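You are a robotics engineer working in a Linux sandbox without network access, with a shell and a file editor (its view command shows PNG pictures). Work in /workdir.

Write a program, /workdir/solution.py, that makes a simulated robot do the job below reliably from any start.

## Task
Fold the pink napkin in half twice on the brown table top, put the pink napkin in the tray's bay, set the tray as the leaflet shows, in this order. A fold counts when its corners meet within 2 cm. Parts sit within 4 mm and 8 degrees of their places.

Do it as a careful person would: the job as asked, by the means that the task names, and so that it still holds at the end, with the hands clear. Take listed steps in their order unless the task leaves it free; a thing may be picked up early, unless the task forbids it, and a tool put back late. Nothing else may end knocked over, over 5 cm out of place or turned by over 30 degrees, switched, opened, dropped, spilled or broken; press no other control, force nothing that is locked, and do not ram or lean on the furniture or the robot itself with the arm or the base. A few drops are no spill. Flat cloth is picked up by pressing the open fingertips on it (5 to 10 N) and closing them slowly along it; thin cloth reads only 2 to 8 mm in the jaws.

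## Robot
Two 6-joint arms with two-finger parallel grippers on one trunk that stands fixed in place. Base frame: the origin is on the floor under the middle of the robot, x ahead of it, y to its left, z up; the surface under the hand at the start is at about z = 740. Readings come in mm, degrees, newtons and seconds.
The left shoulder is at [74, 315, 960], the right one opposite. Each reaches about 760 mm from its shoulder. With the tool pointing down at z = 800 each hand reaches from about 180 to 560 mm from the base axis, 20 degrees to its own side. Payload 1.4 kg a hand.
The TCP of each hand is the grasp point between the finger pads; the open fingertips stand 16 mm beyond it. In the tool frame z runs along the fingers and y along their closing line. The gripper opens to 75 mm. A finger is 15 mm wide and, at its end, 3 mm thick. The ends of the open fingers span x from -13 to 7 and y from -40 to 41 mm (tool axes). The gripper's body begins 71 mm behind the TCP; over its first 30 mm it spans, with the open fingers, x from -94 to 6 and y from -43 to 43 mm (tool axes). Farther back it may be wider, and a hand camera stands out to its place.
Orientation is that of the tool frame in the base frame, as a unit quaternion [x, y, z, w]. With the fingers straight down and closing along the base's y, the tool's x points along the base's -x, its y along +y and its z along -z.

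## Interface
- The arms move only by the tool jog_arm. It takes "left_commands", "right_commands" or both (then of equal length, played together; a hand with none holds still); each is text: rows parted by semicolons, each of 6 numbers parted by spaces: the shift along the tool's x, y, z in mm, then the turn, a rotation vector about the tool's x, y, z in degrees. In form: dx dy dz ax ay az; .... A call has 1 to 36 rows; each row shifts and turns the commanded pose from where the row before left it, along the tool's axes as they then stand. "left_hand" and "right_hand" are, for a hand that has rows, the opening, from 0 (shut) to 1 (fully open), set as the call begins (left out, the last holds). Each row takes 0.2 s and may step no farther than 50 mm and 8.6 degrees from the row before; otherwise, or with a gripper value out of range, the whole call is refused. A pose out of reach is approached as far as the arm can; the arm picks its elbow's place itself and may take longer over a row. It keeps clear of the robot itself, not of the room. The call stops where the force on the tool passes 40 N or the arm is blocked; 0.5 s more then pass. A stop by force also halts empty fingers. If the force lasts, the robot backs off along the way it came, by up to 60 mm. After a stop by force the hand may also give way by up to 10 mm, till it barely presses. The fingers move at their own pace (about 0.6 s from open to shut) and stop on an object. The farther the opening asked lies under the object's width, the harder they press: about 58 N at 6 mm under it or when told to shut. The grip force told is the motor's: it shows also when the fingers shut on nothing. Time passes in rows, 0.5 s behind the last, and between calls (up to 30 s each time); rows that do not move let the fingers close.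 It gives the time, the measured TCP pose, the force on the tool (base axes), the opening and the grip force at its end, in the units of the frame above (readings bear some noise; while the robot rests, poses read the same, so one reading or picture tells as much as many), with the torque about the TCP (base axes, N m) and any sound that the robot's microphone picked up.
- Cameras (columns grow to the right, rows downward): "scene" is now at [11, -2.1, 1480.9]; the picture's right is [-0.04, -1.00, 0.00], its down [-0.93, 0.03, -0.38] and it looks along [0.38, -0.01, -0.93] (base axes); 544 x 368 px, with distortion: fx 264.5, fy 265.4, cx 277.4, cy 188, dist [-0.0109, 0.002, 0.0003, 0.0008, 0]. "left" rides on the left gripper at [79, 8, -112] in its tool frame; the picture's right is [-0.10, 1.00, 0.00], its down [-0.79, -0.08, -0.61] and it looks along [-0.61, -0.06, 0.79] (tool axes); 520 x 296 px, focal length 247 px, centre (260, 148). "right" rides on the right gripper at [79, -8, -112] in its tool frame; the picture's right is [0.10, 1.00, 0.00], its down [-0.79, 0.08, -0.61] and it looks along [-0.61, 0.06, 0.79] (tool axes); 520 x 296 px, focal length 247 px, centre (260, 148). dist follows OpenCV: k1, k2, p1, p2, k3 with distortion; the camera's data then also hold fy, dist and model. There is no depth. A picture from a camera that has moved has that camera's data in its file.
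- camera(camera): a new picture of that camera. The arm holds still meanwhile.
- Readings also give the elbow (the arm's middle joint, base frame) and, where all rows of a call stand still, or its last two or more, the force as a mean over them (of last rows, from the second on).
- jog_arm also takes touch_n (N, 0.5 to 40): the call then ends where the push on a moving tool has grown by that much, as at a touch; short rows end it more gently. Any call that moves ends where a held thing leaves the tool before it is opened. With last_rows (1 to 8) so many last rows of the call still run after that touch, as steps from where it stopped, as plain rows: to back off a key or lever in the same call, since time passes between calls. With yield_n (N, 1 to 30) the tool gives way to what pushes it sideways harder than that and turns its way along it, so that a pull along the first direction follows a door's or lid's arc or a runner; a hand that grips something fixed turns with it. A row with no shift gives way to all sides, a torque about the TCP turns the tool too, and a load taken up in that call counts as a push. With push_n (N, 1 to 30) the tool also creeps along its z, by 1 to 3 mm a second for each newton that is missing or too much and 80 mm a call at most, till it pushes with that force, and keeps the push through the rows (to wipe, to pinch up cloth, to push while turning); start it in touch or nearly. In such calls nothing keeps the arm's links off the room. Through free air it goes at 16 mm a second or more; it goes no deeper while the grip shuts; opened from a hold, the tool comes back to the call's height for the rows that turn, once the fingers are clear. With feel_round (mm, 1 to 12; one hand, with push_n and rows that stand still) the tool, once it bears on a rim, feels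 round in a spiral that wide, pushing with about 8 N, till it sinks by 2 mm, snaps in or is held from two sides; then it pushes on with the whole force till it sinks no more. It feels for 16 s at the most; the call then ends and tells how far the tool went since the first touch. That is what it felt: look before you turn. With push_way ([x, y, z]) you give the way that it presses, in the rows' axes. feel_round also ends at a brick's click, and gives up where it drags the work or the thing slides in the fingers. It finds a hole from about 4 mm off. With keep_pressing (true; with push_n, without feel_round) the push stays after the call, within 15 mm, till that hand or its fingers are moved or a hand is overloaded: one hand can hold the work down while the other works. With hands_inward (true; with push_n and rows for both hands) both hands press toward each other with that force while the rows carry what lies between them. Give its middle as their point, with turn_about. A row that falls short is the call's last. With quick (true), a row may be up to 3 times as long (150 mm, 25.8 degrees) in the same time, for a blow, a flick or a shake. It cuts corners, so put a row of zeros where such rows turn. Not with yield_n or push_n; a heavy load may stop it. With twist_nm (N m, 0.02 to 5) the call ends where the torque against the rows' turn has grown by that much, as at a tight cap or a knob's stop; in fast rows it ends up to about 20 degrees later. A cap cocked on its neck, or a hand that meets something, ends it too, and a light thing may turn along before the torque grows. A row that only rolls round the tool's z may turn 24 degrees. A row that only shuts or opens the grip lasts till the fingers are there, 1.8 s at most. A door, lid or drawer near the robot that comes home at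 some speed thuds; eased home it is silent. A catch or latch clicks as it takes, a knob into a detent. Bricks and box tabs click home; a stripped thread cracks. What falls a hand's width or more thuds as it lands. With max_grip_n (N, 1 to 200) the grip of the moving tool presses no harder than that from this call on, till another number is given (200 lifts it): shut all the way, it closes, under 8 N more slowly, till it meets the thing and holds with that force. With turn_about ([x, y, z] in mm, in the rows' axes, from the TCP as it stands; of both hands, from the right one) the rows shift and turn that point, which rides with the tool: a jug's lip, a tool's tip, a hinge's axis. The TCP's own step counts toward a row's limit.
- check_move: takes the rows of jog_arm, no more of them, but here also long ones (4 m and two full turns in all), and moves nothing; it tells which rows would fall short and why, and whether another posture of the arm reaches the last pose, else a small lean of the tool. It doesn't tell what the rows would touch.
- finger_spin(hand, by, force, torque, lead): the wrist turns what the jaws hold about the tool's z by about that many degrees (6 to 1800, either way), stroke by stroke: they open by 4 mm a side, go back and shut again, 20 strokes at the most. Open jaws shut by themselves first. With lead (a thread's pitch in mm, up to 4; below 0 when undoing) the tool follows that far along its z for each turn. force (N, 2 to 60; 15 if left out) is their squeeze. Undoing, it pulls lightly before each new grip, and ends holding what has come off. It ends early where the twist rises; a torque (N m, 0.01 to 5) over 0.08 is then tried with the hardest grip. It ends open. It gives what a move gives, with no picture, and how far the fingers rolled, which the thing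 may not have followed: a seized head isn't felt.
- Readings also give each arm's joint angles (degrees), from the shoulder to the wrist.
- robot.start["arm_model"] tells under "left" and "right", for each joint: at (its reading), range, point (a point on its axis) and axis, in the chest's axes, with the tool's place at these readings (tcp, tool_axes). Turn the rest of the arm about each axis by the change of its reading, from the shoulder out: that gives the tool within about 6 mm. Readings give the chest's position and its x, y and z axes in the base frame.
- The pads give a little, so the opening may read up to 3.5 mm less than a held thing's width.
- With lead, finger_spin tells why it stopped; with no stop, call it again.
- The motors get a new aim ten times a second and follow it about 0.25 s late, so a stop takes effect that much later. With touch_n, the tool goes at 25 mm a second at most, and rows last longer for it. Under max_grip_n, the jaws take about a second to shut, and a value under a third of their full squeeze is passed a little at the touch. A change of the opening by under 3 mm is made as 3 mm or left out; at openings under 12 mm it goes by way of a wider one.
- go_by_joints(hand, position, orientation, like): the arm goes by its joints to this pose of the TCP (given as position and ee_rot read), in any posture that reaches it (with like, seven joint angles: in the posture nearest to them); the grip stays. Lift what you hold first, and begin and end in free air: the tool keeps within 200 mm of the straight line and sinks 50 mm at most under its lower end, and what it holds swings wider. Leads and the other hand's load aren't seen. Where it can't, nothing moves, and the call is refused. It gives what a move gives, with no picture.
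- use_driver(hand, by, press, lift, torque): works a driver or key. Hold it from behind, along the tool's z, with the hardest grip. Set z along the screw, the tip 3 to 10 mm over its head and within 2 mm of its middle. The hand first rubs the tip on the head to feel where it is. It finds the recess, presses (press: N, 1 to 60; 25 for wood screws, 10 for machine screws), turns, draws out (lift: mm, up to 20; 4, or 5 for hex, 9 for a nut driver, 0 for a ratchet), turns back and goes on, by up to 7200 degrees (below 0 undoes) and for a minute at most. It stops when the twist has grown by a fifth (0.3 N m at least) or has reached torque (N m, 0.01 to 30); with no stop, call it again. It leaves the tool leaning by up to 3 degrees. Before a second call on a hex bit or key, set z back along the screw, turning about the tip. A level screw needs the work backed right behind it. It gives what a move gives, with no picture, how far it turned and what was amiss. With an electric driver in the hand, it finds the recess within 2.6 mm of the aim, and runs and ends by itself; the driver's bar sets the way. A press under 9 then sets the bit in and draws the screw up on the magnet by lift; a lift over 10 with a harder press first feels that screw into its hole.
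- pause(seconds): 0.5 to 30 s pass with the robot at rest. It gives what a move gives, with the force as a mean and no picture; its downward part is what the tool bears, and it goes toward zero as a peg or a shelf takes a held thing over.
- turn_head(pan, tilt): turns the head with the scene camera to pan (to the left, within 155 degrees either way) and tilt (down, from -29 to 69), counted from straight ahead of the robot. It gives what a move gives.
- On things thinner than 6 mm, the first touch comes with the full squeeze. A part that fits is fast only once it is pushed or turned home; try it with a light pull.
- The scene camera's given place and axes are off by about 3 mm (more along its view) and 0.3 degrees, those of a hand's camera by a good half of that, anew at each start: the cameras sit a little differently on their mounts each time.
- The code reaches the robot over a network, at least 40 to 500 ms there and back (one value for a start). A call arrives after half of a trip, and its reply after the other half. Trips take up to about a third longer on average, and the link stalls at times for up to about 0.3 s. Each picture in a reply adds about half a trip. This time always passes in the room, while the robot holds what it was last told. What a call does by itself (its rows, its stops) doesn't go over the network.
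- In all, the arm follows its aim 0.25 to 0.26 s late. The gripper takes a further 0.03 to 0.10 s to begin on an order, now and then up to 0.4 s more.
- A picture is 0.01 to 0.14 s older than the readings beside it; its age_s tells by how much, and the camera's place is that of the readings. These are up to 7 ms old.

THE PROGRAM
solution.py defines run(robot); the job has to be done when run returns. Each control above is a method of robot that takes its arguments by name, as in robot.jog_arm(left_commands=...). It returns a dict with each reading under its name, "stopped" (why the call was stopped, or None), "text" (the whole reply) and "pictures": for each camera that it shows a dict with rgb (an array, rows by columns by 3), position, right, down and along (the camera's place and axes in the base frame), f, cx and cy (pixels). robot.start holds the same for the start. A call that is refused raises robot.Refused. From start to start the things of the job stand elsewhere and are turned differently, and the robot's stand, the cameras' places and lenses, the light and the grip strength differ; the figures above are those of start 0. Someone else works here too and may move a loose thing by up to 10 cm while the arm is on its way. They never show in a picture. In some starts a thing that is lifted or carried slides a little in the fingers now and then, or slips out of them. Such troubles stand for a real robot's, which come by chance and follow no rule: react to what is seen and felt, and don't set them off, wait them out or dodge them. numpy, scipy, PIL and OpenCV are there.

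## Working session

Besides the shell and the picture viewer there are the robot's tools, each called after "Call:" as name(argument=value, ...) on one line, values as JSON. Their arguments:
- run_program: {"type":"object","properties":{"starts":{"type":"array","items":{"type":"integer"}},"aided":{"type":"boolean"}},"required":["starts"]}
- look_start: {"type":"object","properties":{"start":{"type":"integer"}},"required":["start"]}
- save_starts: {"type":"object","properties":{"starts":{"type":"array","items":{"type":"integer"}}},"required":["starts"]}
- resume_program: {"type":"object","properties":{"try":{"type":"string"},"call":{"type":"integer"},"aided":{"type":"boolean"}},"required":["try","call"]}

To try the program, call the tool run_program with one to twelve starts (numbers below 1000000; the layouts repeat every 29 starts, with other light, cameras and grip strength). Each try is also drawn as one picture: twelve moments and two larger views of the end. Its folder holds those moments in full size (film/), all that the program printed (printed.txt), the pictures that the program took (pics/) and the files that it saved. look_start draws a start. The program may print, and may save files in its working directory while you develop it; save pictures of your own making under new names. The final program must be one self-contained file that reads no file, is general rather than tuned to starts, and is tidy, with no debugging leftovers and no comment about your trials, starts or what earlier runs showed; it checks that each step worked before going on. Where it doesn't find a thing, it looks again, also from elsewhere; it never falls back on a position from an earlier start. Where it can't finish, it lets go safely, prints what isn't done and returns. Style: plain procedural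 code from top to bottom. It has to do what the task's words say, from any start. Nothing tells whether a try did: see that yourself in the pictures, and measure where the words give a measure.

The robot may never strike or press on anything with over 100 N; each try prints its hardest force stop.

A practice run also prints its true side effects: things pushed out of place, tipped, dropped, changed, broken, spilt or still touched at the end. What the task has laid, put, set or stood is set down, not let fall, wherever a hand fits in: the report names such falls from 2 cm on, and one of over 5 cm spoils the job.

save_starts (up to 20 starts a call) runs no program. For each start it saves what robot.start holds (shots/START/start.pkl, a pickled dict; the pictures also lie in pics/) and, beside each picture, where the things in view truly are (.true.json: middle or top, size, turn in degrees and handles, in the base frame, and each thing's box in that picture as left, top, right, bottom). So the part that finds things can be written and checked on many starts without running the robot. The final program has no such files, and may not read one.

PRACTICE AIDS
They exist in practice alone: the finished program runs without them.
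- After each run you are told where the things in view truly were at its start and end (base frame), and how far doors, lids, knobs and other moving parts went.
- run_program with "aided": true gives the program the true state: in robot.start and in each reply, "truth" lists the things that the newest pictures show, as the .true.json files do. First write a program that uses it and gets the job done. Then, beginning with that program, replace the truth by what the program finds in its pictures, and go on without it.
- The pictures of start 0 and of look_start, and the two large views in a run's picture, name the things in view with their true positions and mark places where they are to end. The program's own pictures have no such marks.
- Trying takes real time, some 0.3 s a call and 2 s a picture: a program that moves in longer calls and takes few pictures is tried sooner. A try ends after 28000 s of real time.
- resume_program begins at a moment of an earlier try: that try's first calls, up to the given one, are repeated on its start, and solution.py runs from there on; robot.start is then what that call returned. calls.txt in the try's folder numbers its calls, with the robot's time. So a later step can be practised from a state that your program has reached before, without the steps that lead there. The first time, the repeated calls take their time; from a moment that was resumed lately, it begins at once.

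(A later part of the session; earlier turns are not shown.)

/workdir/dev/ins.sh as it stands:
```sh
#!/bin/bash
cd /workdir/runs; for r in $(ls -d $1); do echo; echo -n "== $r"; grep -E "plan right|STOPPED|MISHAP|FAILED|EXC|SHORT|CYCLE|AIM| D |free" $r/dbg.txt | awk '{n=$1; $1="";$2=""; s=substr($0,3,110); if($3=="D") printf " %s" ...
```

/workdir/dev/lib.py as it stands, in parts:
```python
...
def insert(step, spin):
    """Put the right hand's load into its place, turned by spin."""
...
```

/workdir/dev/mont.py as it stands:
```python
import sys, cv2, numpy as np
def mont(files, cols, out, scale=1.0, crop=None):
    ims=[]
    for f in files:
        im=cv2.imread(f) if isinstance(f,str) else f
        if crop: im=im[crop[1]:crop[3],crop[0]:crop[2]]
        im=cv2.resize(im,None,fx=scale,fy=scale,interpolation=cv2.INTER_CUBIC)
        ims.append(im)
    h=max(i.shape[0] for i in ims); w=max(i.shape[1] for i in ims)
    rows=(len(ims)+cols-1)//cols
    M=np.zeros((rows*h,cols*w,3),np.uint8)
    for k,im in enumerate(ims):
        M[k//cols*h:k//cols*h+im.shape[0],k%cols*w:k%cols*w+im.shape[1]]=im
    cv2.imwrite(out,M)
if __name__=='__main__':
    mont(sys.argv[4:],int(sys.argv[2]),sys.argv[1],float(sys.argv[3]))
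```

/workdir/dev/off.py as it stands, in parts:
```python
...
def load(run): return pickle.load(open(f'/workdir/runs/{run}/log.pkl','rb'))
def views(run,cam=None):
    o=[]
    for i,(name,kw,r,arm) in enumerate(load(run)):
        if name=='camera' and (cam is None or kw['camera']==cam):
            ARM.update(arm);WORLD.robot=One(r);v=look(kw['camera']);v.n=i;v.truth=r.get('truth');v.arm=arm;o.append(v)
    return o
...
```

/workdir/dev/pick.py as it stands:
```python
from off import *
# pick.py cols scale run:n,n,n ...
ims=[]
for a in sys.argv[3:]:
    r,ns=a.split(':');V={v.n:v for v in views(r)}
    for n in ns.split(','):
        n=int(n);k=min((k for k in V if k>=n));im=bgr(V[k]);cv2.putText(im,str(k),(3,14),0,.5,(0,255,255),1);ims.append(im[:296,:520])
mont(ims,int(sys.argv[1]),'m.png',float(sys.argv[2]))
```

Call:
run_program(starts=[2,7,11,21,12,22], aided=true)

```text
start 2: the program ran to its end; ended at 755 s after 468 calls; force stops 0; side effects: toast bottle is still touched; picture: runs/065_start2/film.png
truly, at the start (base frame, mm): pink napkin middle [458.0, -47.0, 740.0], its own corners [[290.0, 119.0, 741.0], [295.0, -205.0, 741.0], [618.0, -205.0, 742.0], [613.0, 117.0, 741.0]], 100% lying open; brown table top top [640.0, -50.0, 740.0], turned -90.0 degrees; tray's bay top [415.0, -375.0, 748.0], turned -90.0 degrees; toasting flute middle [422.0, 195.0, 799.0], turned 22.0 degrees; copper bottle sleeve middle [312.0, 185.0, 762.0], turned -170.0 degrees; slim vase middle [331.0, 293.0, 782.0], turned 145.0 degrees; toasting flute middle [482.0, 460.0, 799.0], turned -135.0 degrees; small sparkling wine bottle middle [583.0, 229.0, 832.0], turned 134.0 degrees; silk rose middle [473.0, 407.0, 749.0], turned -99.0 degrees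; rose block middle [460.0, 335.0, 761.0], turned -90.0 degrees; oak toast tray middle [450.0, -375.0, 754.0], turned -90.0 degrees
truly, at the end (base frame, mm): pink napkin middle [458.0, -47.0, 740.0], its own corners [[290.0, 119.0, 741.0], [295.0, -205.0, 741.0], [618.0, -205.0, 742.0], [613.0, 117.0, 741.0]], 100% lying open; brown table top top [640.0, -50.0, 740.0], turned -90.0 degrees; tray's bay top [415.0, -375.0, 748.0], turned -90.0 degrees; toasting flute middle [422.0, 195.0, 799.0], turned 22.0 degrees; copper bottle sleeve middle [404.0, -105.0, 763.0], turned -146.0 degrees; toasting flute middle [482.0, 460.0, 799.0], turned -135.0 degrees; small sparkling wine bottle middle [531.0, -348.0, 928.0], turned 80.0 degrees; silk rose middle [473.0, 407.0, 749.0], turned -99.0 degrees; oak toast tray middle [450.0, -375.0, 754.0], turned -90.0 degrees; leaflet middle [853.0, -99.0, 873.0], turned -98.0 degrees

start 7: the program ran to its end; ended at 504 s after 299 calls; force stops 0; side effects: none; picture: runs/065_start7/film.png
truly, at the start (base frame, mm): pink napkin middle [506.0, 103.0, 740.0], its own corners [[336.0, 267.0, 741.0], [344.0, -56.0, 741.0], [666.0, -54.0, 743.0], [660.0, 268.0, 741.0]], 100% lying open; brown table top top [640.0, 100.0, 740.0], turned -90.0 degrees; tray's bay top [415.0, -225.0, 748.0], turned -90.0 degrees; toasting flute middle [369.0, 297.0, 799.0], turned -90.0 degrees; copper bottle sleeve middle [347.0, 378.0, 762.0], turned 32.0 degrees; slim vase middle [565.0, 308.0, 782.0], turned -173.0 degrees; toasting flute middle [349.0, 572.0, 799.0], turned -71.0 degrees; small sparkling wine bottle middle [493.0, 328.0, 832.0], turned 60.0 degrees; silk rose middle [616.0, 484.0, 749.0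], turned -143.0 degrees; oak toast tray middle [450.0, -225.0, 754.0], turned -90.0 degrees; rose block middle [460.0, 485.0, 761.0], turned -90.0 degrees
truly, at the end (base frame, mm): pink napkin middle [506.0, 103.0, 740.0], its own corners [[336.0, 267.0, 741.0], [344.0, -56.0, 741.0], [666.0, -54.0, 743.0], [660.0, 268.0, 741.0]], 100% lying open; brown table top top [640.0, 100.0, 740.0], turned -90.0 degrees; tray's bay top [415.0, -225.0, 748.0], turned -90.0 degrees; copper bottle sleeve middle [552.0, -192.0, 770.0], turned 8.0 degrees; toasting flute middle [349.0, 572.0, 799.0], turned -71.0 degrees; small sparkling wine bottle middle [552.0, -191.0, 844.0], turned -23.0 degrees; silk rose middle [616.0, 484.0, 749.0], turned -143.0 degrees; oak toast tray middle [450.0, -225.0, 754.0], turned -90.0 degrees; leaflet middle [830.0, 121.0, 873.0], turned -77.0 degrees

start 11: the program ran to its end; ended at 477 s after 309 calls; force stops 0; side effects: none; picture: runs/065_start11/film.png
truly, at the start (base frame, mm): pink napkin middle [425.0, 54.0, 740.0], its own corners [[260.0, 224.0, 741.0], [258.0, -100.0, 741.0], [581.0, -109.0, 742.0], [584.0, 215.0, 741.0]], 100% lying open; brown table top top [590.0, 50.0, 740.0], turned -90.0 degrees; tray's bay top [365.0, -275.0, 748.0], turned -90.0 degrees; toasting flute middle [357.0, 271.0, 799.0], turned -171.0 degrees; copper bottle sleeve middle [250.0, 291.0, 762.0], turned -137.0 degrees; slim vase middle [561.0, 456.0, 782.0], turned 146.0 degrees; toasting flute middle [517.0, 287.0, 799.0], turned 173.0 degrees; small sparkling wine bottle middle [326.0, 409.0, 832.0], turned -156.0 degrees; silk rose middle [501.0, 424.0, 749.0], turned 68.0 degrees; rose block middle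 [414.0, 376.0, 761.0], turned -85.0 degrees; oak toast tray middle [400.0, -275.0, 754.0], turned -90.0 degrees
truly, at the end (base frame, mm): pink napkin middle [425.0, 54.0, 740.0], its own corners [[260.0, 224.0, 741.0], [258.0, -100.0, 741.0], [581.0, -109.0, 742.0], [584.0, 215.0, 741.0]], 100% lying open; brown table top top [590.0, 50.0, 740.0], turned -90.0 degrees; tray's bay top [365.0, -275.0, 748.0], turned -90.0 degrees; toasting flute middle [357.0, 271.0, 799.0], turned -171.0 degrees; copper bottle sleeve middle [502.0, -243.0, 770.0], turned 74.0 degrees; slim vase middle [502.0, -314.0, 790.0], turned 17.0 degrees; toasting flute middle [517.0, 287.0, 799.0], turned 173.0 degrees; small sparkling wine bottle middle [326.0, 409.0, 832.0], turned -156.0 degrees; silk rose middle [501.0, 424.0, 749.0], turned 68.0 degrees; oak toast tray middle [400.0, -275.0, 754.0], turned -90.0 degrees; rose block middle [414.0, 376.0, 761.0], turned -85.0 degrees; leaflet middle [827.0, -52.0, 873.0], turned -83.0 degrees

start 21: the program ran to its end; ended at 480 s after 295 calls; force stops 0; side effects: none; picture: runs/065_start21/film.png
truly, at the start (base frame, mm): pink napkin middle [533.0, -9.0, 740.0], its own corners [[370.0, 162.0, 741.0], [365.0, -162.0, 741.0], [687.0, -172.0, 743.0], [693.0, 150.0, 741.0]], 100% lying open; brown table top top [690.0, 0.0, 740.0], turned -90.0 degrees; tray's bay top [465.0, -325.0, 748.0], turned -90.0 degrees; toasting flute middle [594.0, 264.0, 799.0], turned -78.0 degrees; copper bottle sleeve middle [510.0, 268.0, 762.0], turned -69.0 degrees; slim vase middle [505.0, 510.0, 782.0], turned -66.0 degrees; toasting flute middle [742.0, 350.0, 799.0], turned -63.0 degrees; small sparkling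 wine bottle middle [432.0, 391.0, 832.0], turned 82.0 degrees; silk rose middle [397.0, 270.0, 749.0], turned -180.0 degrees; rose block middle [510.0, 385.0, 761.0], turned -90.0 degrees; oak toast tray middle [500.0, -325.0, 754.0], turned -90.0 degrees
truly, at the end (base frame, mm): pink napkin middle [533.0, -9.0, 740.0], its own corners [[370.0, 162.0, 741.0], [365.0, -162.0, 741.0], [687.0, -172.0, 743.0], [693.0, 150.0, 741.0]], 100% lying open; brown table top top [690.0, 0.0, 740.0], turned -90.0 degrees; tray's bay top [464.0, -325.0, 748.0], turned -90.0 degrees; toasting flute middle [601.0, -223.0, 807.0], turned -136.0 degrees; copper bottle sleeve middle [510.0, 268.0, 762.0], turned -69.0 degrees; slim vase middle [601.0, -365.0, 790.0], turned -169.0 degrees; toasting flute middle [742.0, 350.0, 799.0], turned -63.0 degrees; small sparkling wine bottle middle [432.0, 391.0, 832.0], turned 82.0 degrees; silk rose middle [397.0, 270.0, 749.0], turned -180.0 degrees; oak toast tray middle [499.0, -325.0, 754.0], turned -90.0 degrees; leaflet middle [848.0, 30.0, 873.0], turned -95.0 degrees; rose block middle [510.0, 385.0, 761.0], turned -90.0 degrees

start 12: the program ran to its end; ended at 339 s after 199 calls; force stops 0; side effects: none; picture: runs/065_start12/film.png
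truly, at the start (base frame, mm): pink napkin middle [531.0, -64.0, 740.0], its own corners [[364.0, 103.0, 741.0], [367.0, -220.0, 741.0], [689.0, -223.0, 743.0], [687.0, 99.0, 741.0]], 100% lying open; brown table top top [690.0, -50.0, 740.0], turned -90.0 degrees; tray's bay top [465.0, -375.0, 748.0], turned -90.0 degrees; toasting flute middle [369.0, 345.0, 799.0], turned 78.0 degrees; copper bottle sleeve middle [755.0, 194.0, 762.0], turned 29.0 degrees; slim vase middle [529.0, 406.0, 782.0], turned 112.0 degrees; toasting flute middle [392.0, 172.0, 799.0], turned 145.0 degrees; small sparkling wine bottle middle [502.0, 239.0, 832.0], turned -180.0 degrees; silk rose middle [614.0, 271.0, 749.0], turned 32.0 degrees; rose block middle [510.0, 335.0, 761.0], turned -90.0 degrees; oak toast tray middle [500.0, -375.0, 754.0], turned -90.0 degrees
truly, at the end (base frame, mm): pink napkin middle [531.0, -64.0, 740.0], its own corners [[364.0, 103.0, 741.0], [367.0, -220.0, 741.0], [689.0, -223.0, 743.0], [687.0, 99.0, 741.0]], 100% lying open; brown table top top [690.0, -50.0, 740.0], turned -90.0 degrees; tray's bay top [464.0, -375.0, 748.0], turned -90.0 degrees; toasting flute middle [369.0, 345.0, 799.0], turned 78.0 degrees; copper bottle sleeve middle [755.0, 194.0, 762.0], turned 29.0 degrees; slim vase middle [600.0, -413.0, 790.0], turned -32.0 degrees; toasting flute middle [392.0, 172.0, 799.0], turned 145.0 degrees; small sparkling wine bottle middle [502.0, 239.0, 832.0], turned -180.0 degrees; silk rose middle [621.0, 276.0, 749.0], turned 25.0 degrees; rose block middle [510.0, 335.0, 761.0], turned -90.0 degrees; oak toast tray middle [499.0, -375.0, 754.0], turned -90.0 degrees

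start 22: the program ran to its end; ended at 815 s after 399 calls; force stops 0; side effects: none; picture: runs/065_start22/film.png
truly, at the start (base frame, mm): pink napkin middle [525.0, 104.0, 740.0], its own corners [[360.0, 274.0, 741.0], [358.0, -50.0, 741.0], [681.0, -59.0, 742.0], [684.0, 265.0, 741.0]], 100% lying open; brown table top top [690.0, 100.0, 740.0], turned -90.0 degrees; tray's bay top [465.0, -225.0, 748.0], turned -90.0 degrees; toasting flute middle [565.0, 314.0, 799.0], turned -140.0 degrees; copper bottle sleeve middle [394.0, 404.0, 762.0], turned -71.0 degrees; slim vase middle [417.0, 502.0, 782.0], turned 147.0 degrees; toasting flute middle [630.0, 575.0, 799.0], turned 121.0 degrees; small sparkling wine bottle middle [733.0, 363.0, 832.0], turned 40.0 degrees; silk rose middle [448.0, 301.0, 750.0], turned 40.0 degrees; rose block middle [510.0, 485.0, 761.0], turned -90.0 degrees; oak toast tray middle [500.0, -225.0, 754.0], turned -90.0 degrees
truly, at the end (base frame, mm): pink napkin middle [525.0, 104.0, 740.0], its own corners [[360.0, 274.0, 741.0], [358.0, -50.0, 741.0], [681.0, -59.0, 742.0], [684.0, 265.0, 741.0]], 100% lying open; brown table top top [690.0, 100.0, 740.0], turned -90.0 degrees; tray's bay top [465.0, -225.0, 748.0], turned -90.0 degrees; toasting flute middle [454.0, 55.0, 800.0], turned -172.0 degrees; copper bottle sleeve middle [394.0, 404.0, 762.0], turned -71.0 degrees; slim vase middle [417.0, 502.0, 782.0], turned 147.0 degrees; toasting flute middle [630.0, 575.0, 799.0], turned 121.0 degrees; small sparkling wine bottle middle [733.0, 363.0, 832.0], turned 40.0 degrees; silk rose middle [448.0, 301.0, 750.0], turned 40.0 degrees; oak toast tray middle [500.0, -225.0, 754.0], turned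 -90.0 degrees; rose block middle [510.0, 485.0, 761.0], turned -90.0 degrees; leaflet middle [836.0, -55.0, 873.0], turned -86.0 degrees
```

```bash
/workdir/dev/ins.sh '065*'
```

```text
== 065_start11
#64 plan right sleeve h40 p30 w75 [397 -8] 40 to [ 499 -242] 9 [30 13]
#71 CYCLE sleeve 1.6 | 5,2,-7 t2 touch 6(-14,-4,0 t1) | -1,0,0 t1 low 4[0,1](1,1,-4 t1) wob 7[-1,-1](0,-1,-8 t1) low 16[0,1](1,0,-17 t1)
#109 CYCLE sleeve 2.6 | 4,2,-6 t1 touch 6(-15,-2,0 t0) | 0,0,0 t0 low 16[1,-2](1,1,-17 t1)
#138 CYCLE sleeve 1.6 | 3,1,-4 t1 touch 5(-14,-4,0 t0) | 0,0,1 t0 low 4[0,1](1,1,-4 t0) wob 4[0,0](-1,0,-5 t2) | -1,0,1 t2 low 16[0,0](1,0,-17 t0) free TRUE [0 0 0] tilt 0
#207 plan right vase h42 p35 w56 [401 -7] 40 to [ 499 -312] 0 [38 15]
#213 CYCLE vase 1.6 | 5,1,-4 t1 touch 4(-14,0,0 t1) | -1,0,0 t1 low 19[1,0](2,0,-20 t2)
#241 CYCLE vase 2.6 | 4,0,-4 t2 touch 5(-13,1,0 t2) | -1,1,1 t2 low 19[0,1](2,0,-19 t3)
#274 CYCLE vase 1.6 | 3,0,-5 t3 touch 5(-12,0,0 t3) | -2,0,0 t4 low 19[1,-1](3,0,-19 t4) free TRUE [0 0 0] tilt 0
== 065_start12
#71 plan right vase h42 p35 w56 [ 442 -103] 30 to [ 600 -413] -10 [39 16]
#81 CYCLE vase 1.6 | 5,0,-4 t1 touch 3(-16,2,0 t1) | 2,1,0 t1 low 0[3,-2](1,-2,0 t1) wob 8[0,-1](-1,-1,-9 t2) low 20[1,-1](-1,-2,-20 t2)
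#113 CYCLE vase 2.6 | 4,0,-2 t1 touch 3(-10,3,0 t1) | 0,0,1 t1 low 5[0,-1](0,0,-6 t3) wob 16[0,-1](0,-1,-18 t4) low 20[2,0](3,-1,-19 t3)
#149 CYCLE vase 1.6 | 3,0,-3 t2 touch 4(-13,4,0 t3) | -1,1,1 t2 low 3[2,1](3,1,-5 t4) wob 11[0,1](1,0,-13 t4) low 17[2,1](3,0,-19 t4) free TRUE [-1 1 0] tilt 0
#196 FAILED rose the fingers have missed the rose
== 065_start2
#69 plan right sleeve h40 p30 w75 [ 399 -107] 30 to [ 548 -341] 0 [32 13]
#79 CYCLE sleeve 1.6 | 3,0,-1 t1 touch 1(-11,-2,0 t1) | 0,0,1 t1 low 17[1,1](1,0,-17 t1)
#111 CYCLE sleeve 2.6 | 3,1,-1 t1 touch 4(-12,1,0 t1) | -1,1,2 t1 low 2[-1,0](1,1,-4 t1) wob 4[1,0](1,-1,-7 t6) low 7[2,-1](1,-1,-8 t7) wob 7[3,0](2,-1,-9 t10) | -2,0,3 t10 low -2[5,0](9,0,0 t0) wob -3[2,1](5,1,0 t1) | -4,-1,4 t1 low -2[3,-1](7,-1,0 t1) wob 0[-5,2](-1,-1,-3 t2) low 1[-3,-1](1,-1,-4 t1) wob 0[0,1](2,-1,-2 t4) | -4,0,4 t4 low -2[6,0](11,0,-1 t2) wob -3[-1,1](4,1,0 t1) | -5,-1,5 t1 low -2[4,1](10,0,0 t1) wob -3[0,2](6,0,0 t1) | -4,0,4 t1 low -2[4,0](7,1,0 t1) wob -3[1,1](4,2,0 t1) | -6,-1,5 t1 low -3[5,-2](12,1,0 t1) wob -4[0,0](6,1,0 t1)
#227 FAILED sleeve the sleeve does not go in
#261 plan right bottle h154 p20 w51 [488 3] 40 to [ 548 -341] 0 [132 131]
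#274 CYCLE bottle 2.6 | 21,5,-3 t1 low 26[1,-1](-19,-4,-24 t2) wob 26[-3,0](-24,-5,-23 t4) | 20,8,-4 t3 low 27[1,-1](-18,-7,-24 t3) wob 28[-5,-1](-24,-9,-24 t3) | 19,7,-2 t3 low 8[2,-1](-17,-8,-5 t2) wob 16[-6,-1](-25,-8,-14 t4) low 24[2,-2](-16,-9,-22 t2) wob 26[-3,-2](-23,-10,-23 t3) | 19,8,-1 t3 low 16[2,-1](-16,-8,-15 t2) wob 20[-5,1](-25,-7,-24 t4) low 22[0,-1](-22,-8,-24 t5) wob 21[0,1](-23,-6,-24 t6) | 19,6,2 t6 low -1[2,0](-17,-5,-3 t3) wob 9[-12,-1](-30,-7,-13 t5) low 11[5,-2](-13,-8,-14 t2) wob 19[-10,-1](-29,-7,-23 t5) low 22[5,0](-14,-6,-24 t3) wob 21[-2,-1](-22,-8,-24 t4) | 20,6,3 t3 low -2[3,1](-16,-3,0 t3) wob 6[-12,-1](-32,-6,-10 t5) low 21[-1,-1](-19,-4,-23 t3) wob 20[-4,0](-22,-5,-23 t4) | 19,4,1 t4 low 0[3,-2](-15,-5,-3 t3) wob 11[-12,0](-31,-5,-14 t5) low 21[3,-1](-16,-5,-23 t4) wob 20[0,-2](-20,-6,-23 t4) | 19,5,2 t4 low 0[2,-1](-17,-4,-4 t4) wob 13[-12,-1](-31,-6,-16 t6) low 22[1,0](-19,-4,-23 t5) wob 20[1,1](-19,-3,-23 t5)
#464 FAILED bottle the bottle does not go in
#468 EXC File "solution.py", line 451, in reach_for raise Mishap('the %s hand finds no way' % hand) <run_path>.Mish
== 065_start21
#67 plan right vase h42 p35 w56 [447 -62] 29 to [ 605 -366] -10 [39 16]
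#75 CYCLE vase 1.6 | 2,2,-2 t1 touch 2(-12,3,0 t2) | -1,1,0 t2 low 19[2,0](2,-2,-20 t2)
#106 CYCLE vase 2.6 | 3,1,-4 t3 touch 4(-10,3,0 t2) | -1,1,0 t3 low -2[3,-1](5,-2,1 t3) wob 6[-1,1](1,-2,-8 t4) low 18[0,0](3,-2,-19 t3)
#139 CYCLE vase 1.6 | 3,1,-4 t4 touch 4(-12,3,0 t3) | -2,1,0 t3 low 18[1,1](3,-2,-19 t4) free TRUE [ 0 -1 0] tilt 0
#198 plan right flute h62 p30 w69 [446 -60] 30 to [ 601 -226] 9 [58 35]
#205 CYCLE flute 1.6 | 0,1,0 t1 touch 0(-7,-1,0 t1) | -1,1,1 t1 low 19[0,0](0,-1,-20 t1)
#234 CYCLE flute 2.6 | 1,1,-1 t1 touch 1(-11,-1,0 t1) | 0,1,-1 t1 low 19[1,0](0,0,-20 t0)
#262 CYCLE flute 1.6 | 2,1,-3 t0 touch 3(-13,-3,0 t0) | -1,1,0 t1 low 7[2,1](1,0,-10 t1) wob 16[-1,2](1,-1,-18 t1) low 19[0,0](1,-1,-20 t1) free TRUE [0 0 0] tilt 0
== 065_start22
#65 plan right flute h62 p30 w69 [434 49] 40 to [ 597 -119] 19 [59 35]
#75 CYCLE flute 1.6 | 6,2,-6 t7 touch 6(-15,-7,1 t2) | 1,1,1 t2 low 0[-2,-1](-3,-1,0 t2) wob 3[1,0](-1,-1,-5 t1) low 19[2,1](1,0,-20 t0)
#110 CYCLE flute 2.6 | 6,3,-7 t0 touch -6(-15,-4,14 t1) | 10,5,-13 t1 low 13[1,0](-9,-4,0 t1) wob 13[-1,-3](-10,-10,0 t0) | 9,5,-13 t0 low 4[0,0](-8,-4,9 t2) wob 12[-5,-4](-13,-8,0 t1) low 13[3,0](-5,-5,1 t2) wob 13[-2,-3](-11,-7,0 t0) | 9,5,-12 t0 low 7[0,0](-9,-3,6 t2) wob 12[-6,-3](-14,-8,0 t1) low 13[2,-1](-6,-4,0 t1) wob 14[-2,2](-12,-3,-1 t5) | 7,5,-13 t4 low 13[2,1](-5,-3,0 t1) wob 14[-3,3](-11,-2,-1 t5) | 7,3,-12 t4 low 13[3,0](-3,-4,0 t1) wob 12[-2,0](-8,-6,0 t6) | 6,3,-12 t5 low 12[3,1](-2,-3,0 t1) wob 12[0,-1](-5,-5,0 t6) | 5,5,-12 t6 low 8[5,3](1,-2,4 t1) wob 11[-3,-1](-9,-6,0 t6) low 13[6,2](2,-3,0 t4) wob 12[1,1](-5,-4,0 t9)
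#259 FAILED flute the flute does not go in
#270 plan right flute h62 p30 w69 [433 45] 43 to [ 595 -322] 0 [57 35]
#277 CYCLE flute 1.6 | 1,0,-2 t20 touch 11(-14,1,-8 t20) | -7,1,8 t20 low -7[-1,1](7,-1,-1 t19) wob -7[-4,0](2,-1,-2 t19) | -8,2,5 t19 low -5[6,1](15,0,2 t22) wob -2[-7,1](2,-1,-2 t19) low -1[-3,1](4,-1,-1 t17) wob -2[-3,1](4,-1,-1 t17) | -8,2,6 t18 low -2[0,0](8,-1,0 t17) wob -2[-5,1](3,-1,-2 t16) | -7,2,-2 t18 low 2[2,1](9,-1,1 t11) wob 4[-4,0](3,-2,-2 t10) | -10,3,-3 t10 low -4[1,0](11,-2,9 t13) wob 2[-9,-2](1,-5,1 t12) low 4[3,0](13,-4,0 t14) wob 5[-5,2](5,-2,-2 t12) | -11,2,-3 t13 low -2[5,0](16,-2,7 t14) wob 3[-6,1](5,-3,-1 t12) low 6[-6,0](5,-2,-2 t12) wob 5[-4,2](7,-2,-1 t13) | -11,2,-3 t13 low 4[0,0](11,-3,0 t13) wob 5[-5,2](6,-1,-1 t12)
#391 FAILED flute the flute does not go in
== 065_start7
#65 plan right sleeve h40 p30 w75 [405 44] 50 to [ 552 -189] 9 [36 13]
#75 CYCLE sleeve 1.6 | -3,0,2 t1 touch -1(-6,-3,0 t0) | 0,1,-1 t0 low 2[2,2](1,1,-2 t0) wob 5[-1,1](-1,1,-4 t0) low 6[1,1](1,1,-4 t0) wob 5[1,1](1,1,-4 t0) | -1,0,1 t0 low 4[0,2](1,1,-4 t0) wob 9[-2,1](-1,-1,-11 t0) low 20[0,0](1,0,-20 t0)
#127 CYCLE sleeve 2.6 | -2,0,2 t1 touch -1(-8,-1,0 t0) | 0,0,0 t0 low 4[1,0](1,1,-4 t1) wob 7[-2,0](-1,-1,-9 t1) low 19[0,1](1,0,-20 t1)
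#158 CYCLE sleeve 1.6 | -3,0,2 t1 touch -2(-9,0,0 t0) | 0,0,0 t0 low 19[1,0](0,0,-20 t1) free TRUE [-1 0 0] tilt 0
#214 plan right bottle h154 p20 w51 [397 51] 49 to [ 552 -188] 9 [130 97]
#222 CYCLE bottle 2.6 | 2,0,1 t1 low 15[2,-2](0,-2,-16 t2) wob 23[-2,-1](-2,-2,-25 t2) low 26[1,1](1,-2,-28 t2) wob 35[-2,-1](-2,-3,-37 t2) low 38[-1,-2](-1,-2,-39 t2)
#261 CYCLE bottle 1.6 | -1,1,1 t2 low 0[1,-1](0,1,-1 t2) wob 5[-2,-1](-1,-2,-8 t2) low 36[1,-2](2,-1,-38 t2) free TRUE [0 2 0] tilt 0
```

```bash
cd /workdir/runs; grep -E "lags" 065_start22/dbg.txt | sed -n 1,7p | cut -c1-140;  grep -E "^#(6[5-9]|7[0-6]|2[67][0-9]) " 065_start22/dbg.txt | grep -vE "lags|hole"| cut -c1-120; grep -E "^#(18[5-9]|19[0-9]) " 065_start12/dbg.txt | cut -c1-120; cd ../dev;  python3 pick.py 3 0.8 065_start22:67,76,272,278 065_start12:190,197
```

```text
#86 t216   lags [ 2.5 -1.5  1.5 -1.5  1.2  1.5  0.4  2.5]
#96 t234   lags [-1.7 -9.1 -2.3]
#108 t255   lags [5.  5.1 2.4 0.5 1.2 3.7 3.  4.1 6.3]
#118 t270   lags [0.5 2.6 3.9 6. ]
#134 t293   lags [-0.   0.8  2.   0.7  2.   0.5 -1.3  0.1  1.5  3.8]
#147 t317   lags [ 0.7  0.7 -1.   1.8  1.9  3.3]
#153 t330   lags [2.8 4.5 6.7]
#65 t171 survey 300
#65 t171 plan right flute h62 p30 w69 [434  49] 40 to [ 597 -119] 19 [59 35]
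#68 t180 confirm 0.63 [-0.5  6.5 -3.4]
#73 t191 gripped 43.7 of 45.0
#75 t195 CYCLE flute 1.6
#262 t534   load 0.44 [-2.7 -3.8 -0.1] tilt [1.7 2.6]
#262 t534 over spot true-est [-2 -8  2] tilt 9
#267 t544 CHECKPOINT p5
#270 t551 survey 300
#270 t551 plan right flute h62 p30 w69 [433  45] 43 to [ 595 -322] 0 [57 35]
#272 t558 confirm 0.72 [-0.8  1.2 -2.4]
#275 t566 gripped 43.5 of 45.0
#277 t570 CYCLE flute 1.6
#279 t577   load 0.15 [-3.1  0.5 -0.9] tilt [ 1.6 -0.3]
#279 t577 AIM err 1,0,-2 t20
#186 t316 survey 236
#186 t316 plan left rose h42 p98 w29 [602 291] -51 to [404 -84] -59 [11 11]
#190 t324 confirm 0.68 [ 1.3  4.6 -0.1]
#196 t333 gripped 0.0 of 5.4
#196 t333 FAILED rose the fingers have missed the rose
#199 t339 CHECKPOINT p4Traceback (most recent call last):
  File "/workdir/dev/pick.py", line 7, in <module>
    n=int(n);k=min((k for k in V if k>=n));im=bgr(V[k]);cv2.putText(im,str(k),(3,14),0,.5,(0,255,255),1);ims.append(im[:296,:520])
               ~~~^^^^^^^^^^^^^^^^^^^^^^^^
ValueError: min() iterable argument is empty
```

View /workdir/dev/m.png

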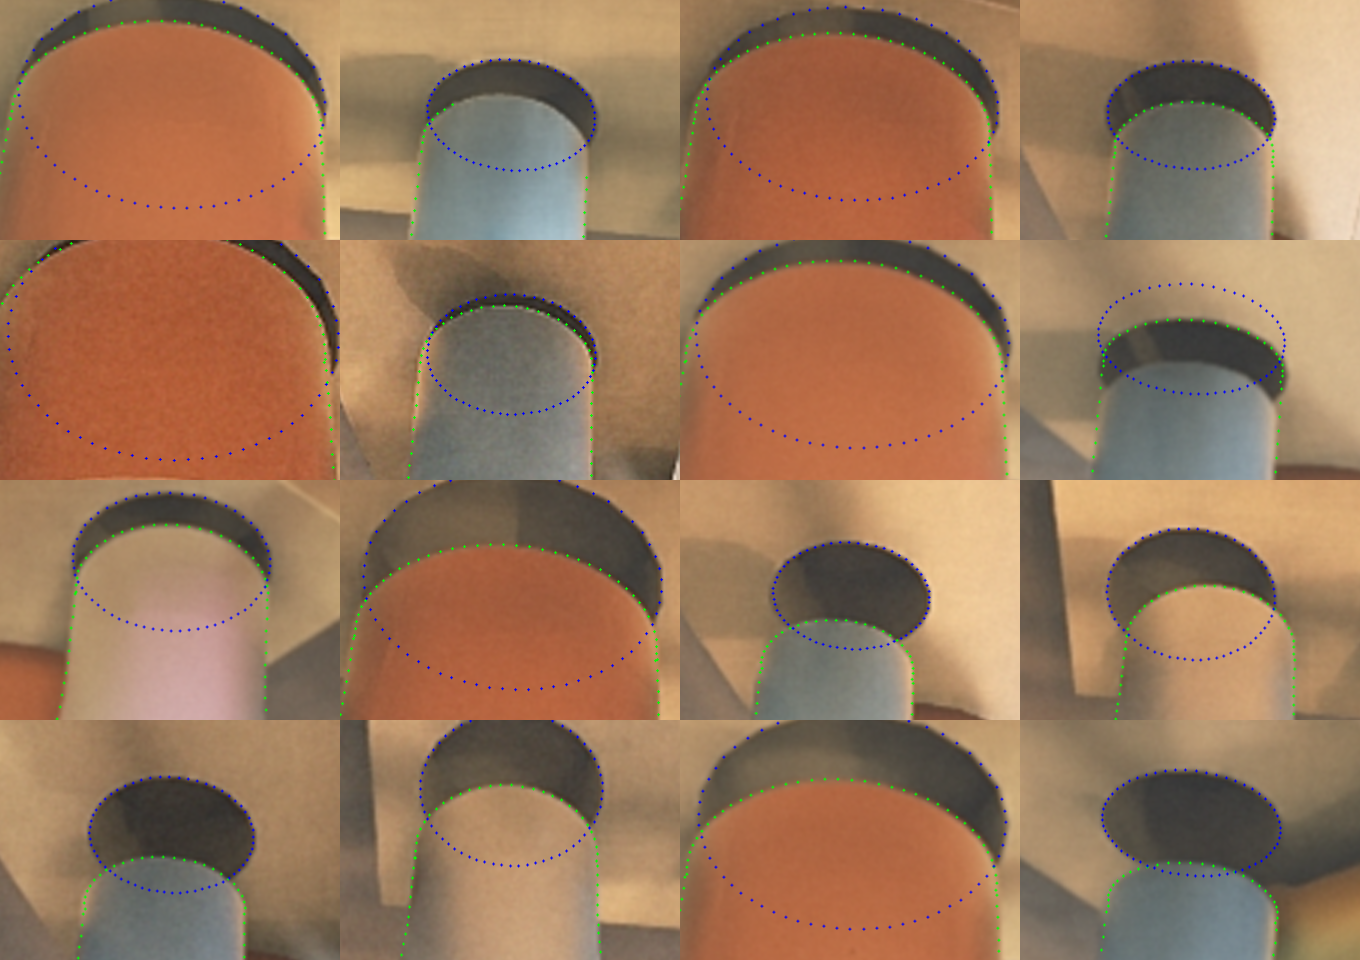

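```bash
cd /workdir/dev; python3 pick.py 3 0.7 065_start22:67,76,272,278 065_start12:190 065_start2:140 && python3 - <<'E'
import sys;sys.path.insert(0,'/workdir/dev')
from off import *
for v in views('065_start22'):
    if v.n in range(60,80) or v.n in range(260,280):
        print(v.n,v.camera,[(t['centre'],t['tilt']) for t in v.truth if 'flute' in t['name'] and t['centre'][1]<200])
E
```

```text
62 left [([435.0, 50.0, 800.0], 0)]
65 scene [([435.0, 50.0, 800.0], 0)]
68 right [([435.0, 50.0, 800.0], 0)]
77 right [([592.0, -121.0, 853.0], 7)]
262 right [([436.0, 39.0, 817.0], 9)]
267 right [([433.0, 41.0, 800.0], 0)]
270 scene [([433.0, 41.0, 800.0], 0)]
272 right [([433.0, 41.0, 800.0], 0)]
279 right [([596.0, -323.0, 846.0], 20)]
```

View /workdir/dev/m.png

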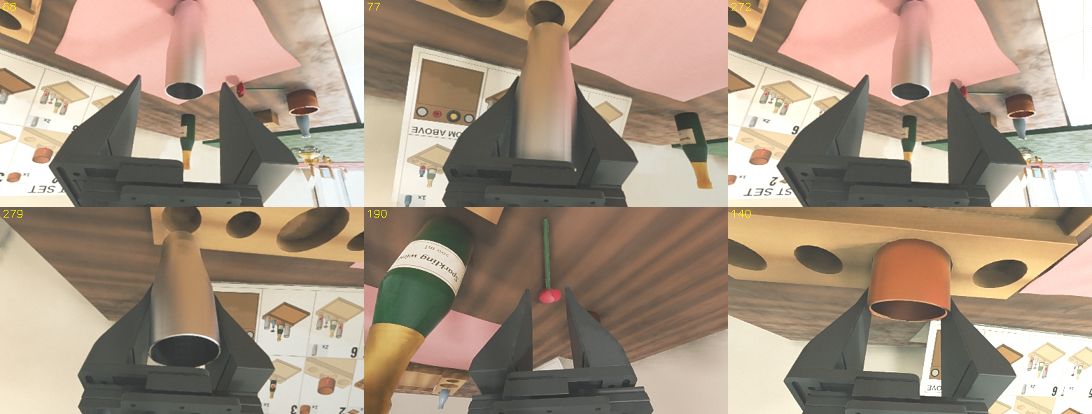

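```bash
cd /workdir/dev; cat > /tmp/a.py <<'E'
import pickle,glob,numpy as np,os
seen=set()
for f in sorted(glob.glob('/workdir/runs/*/log.pkl')):
    try: L=pickle.load(open(f,'rb'))
    except Exception: continue
    run=f.split('/')[3];last={};first={}
    for i,l in enumerate(L):
        r=l[2]
        if not isinstance(r,dict): continue
        if r.get('stopped') and 'left the tool' in r['stopped']: print(run,i,'LEFT TOOL t',r['clock'])
        for t in r.get('truth') or []:
            k=t['name'].split()[-1]
            if k in('flute','top','bay'): continue
            c=np.array(t.get('centre',t.get('top')))
            if k in last and k not in first:
                d=np.linalg.norm((c-last[k][0])[:2])
                if d>6:
                    first[k]=1
                    if 20<d<130 and abs(c[2]-last[k][0][2])<2 and (k!='napkin' or t['lies_open']>0.97) and (run[4:],k) not in seen: seen.add((run[4:],k));print(run,k,'moved',(c-last[k][0]).astype(int),'between t',last[k][1],r['clock'])
            last[k]=(c,r['clock'])
E
python3 /tmp/a.py 2>&1 | tail -40
```

```text
Traceback (most recent call last):
  File "/tmp/a.py", line 20, in <module>
    last[k]=(c,r['clock'])
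               ~^^^^^^^^^
KeyError: 'clock'
```

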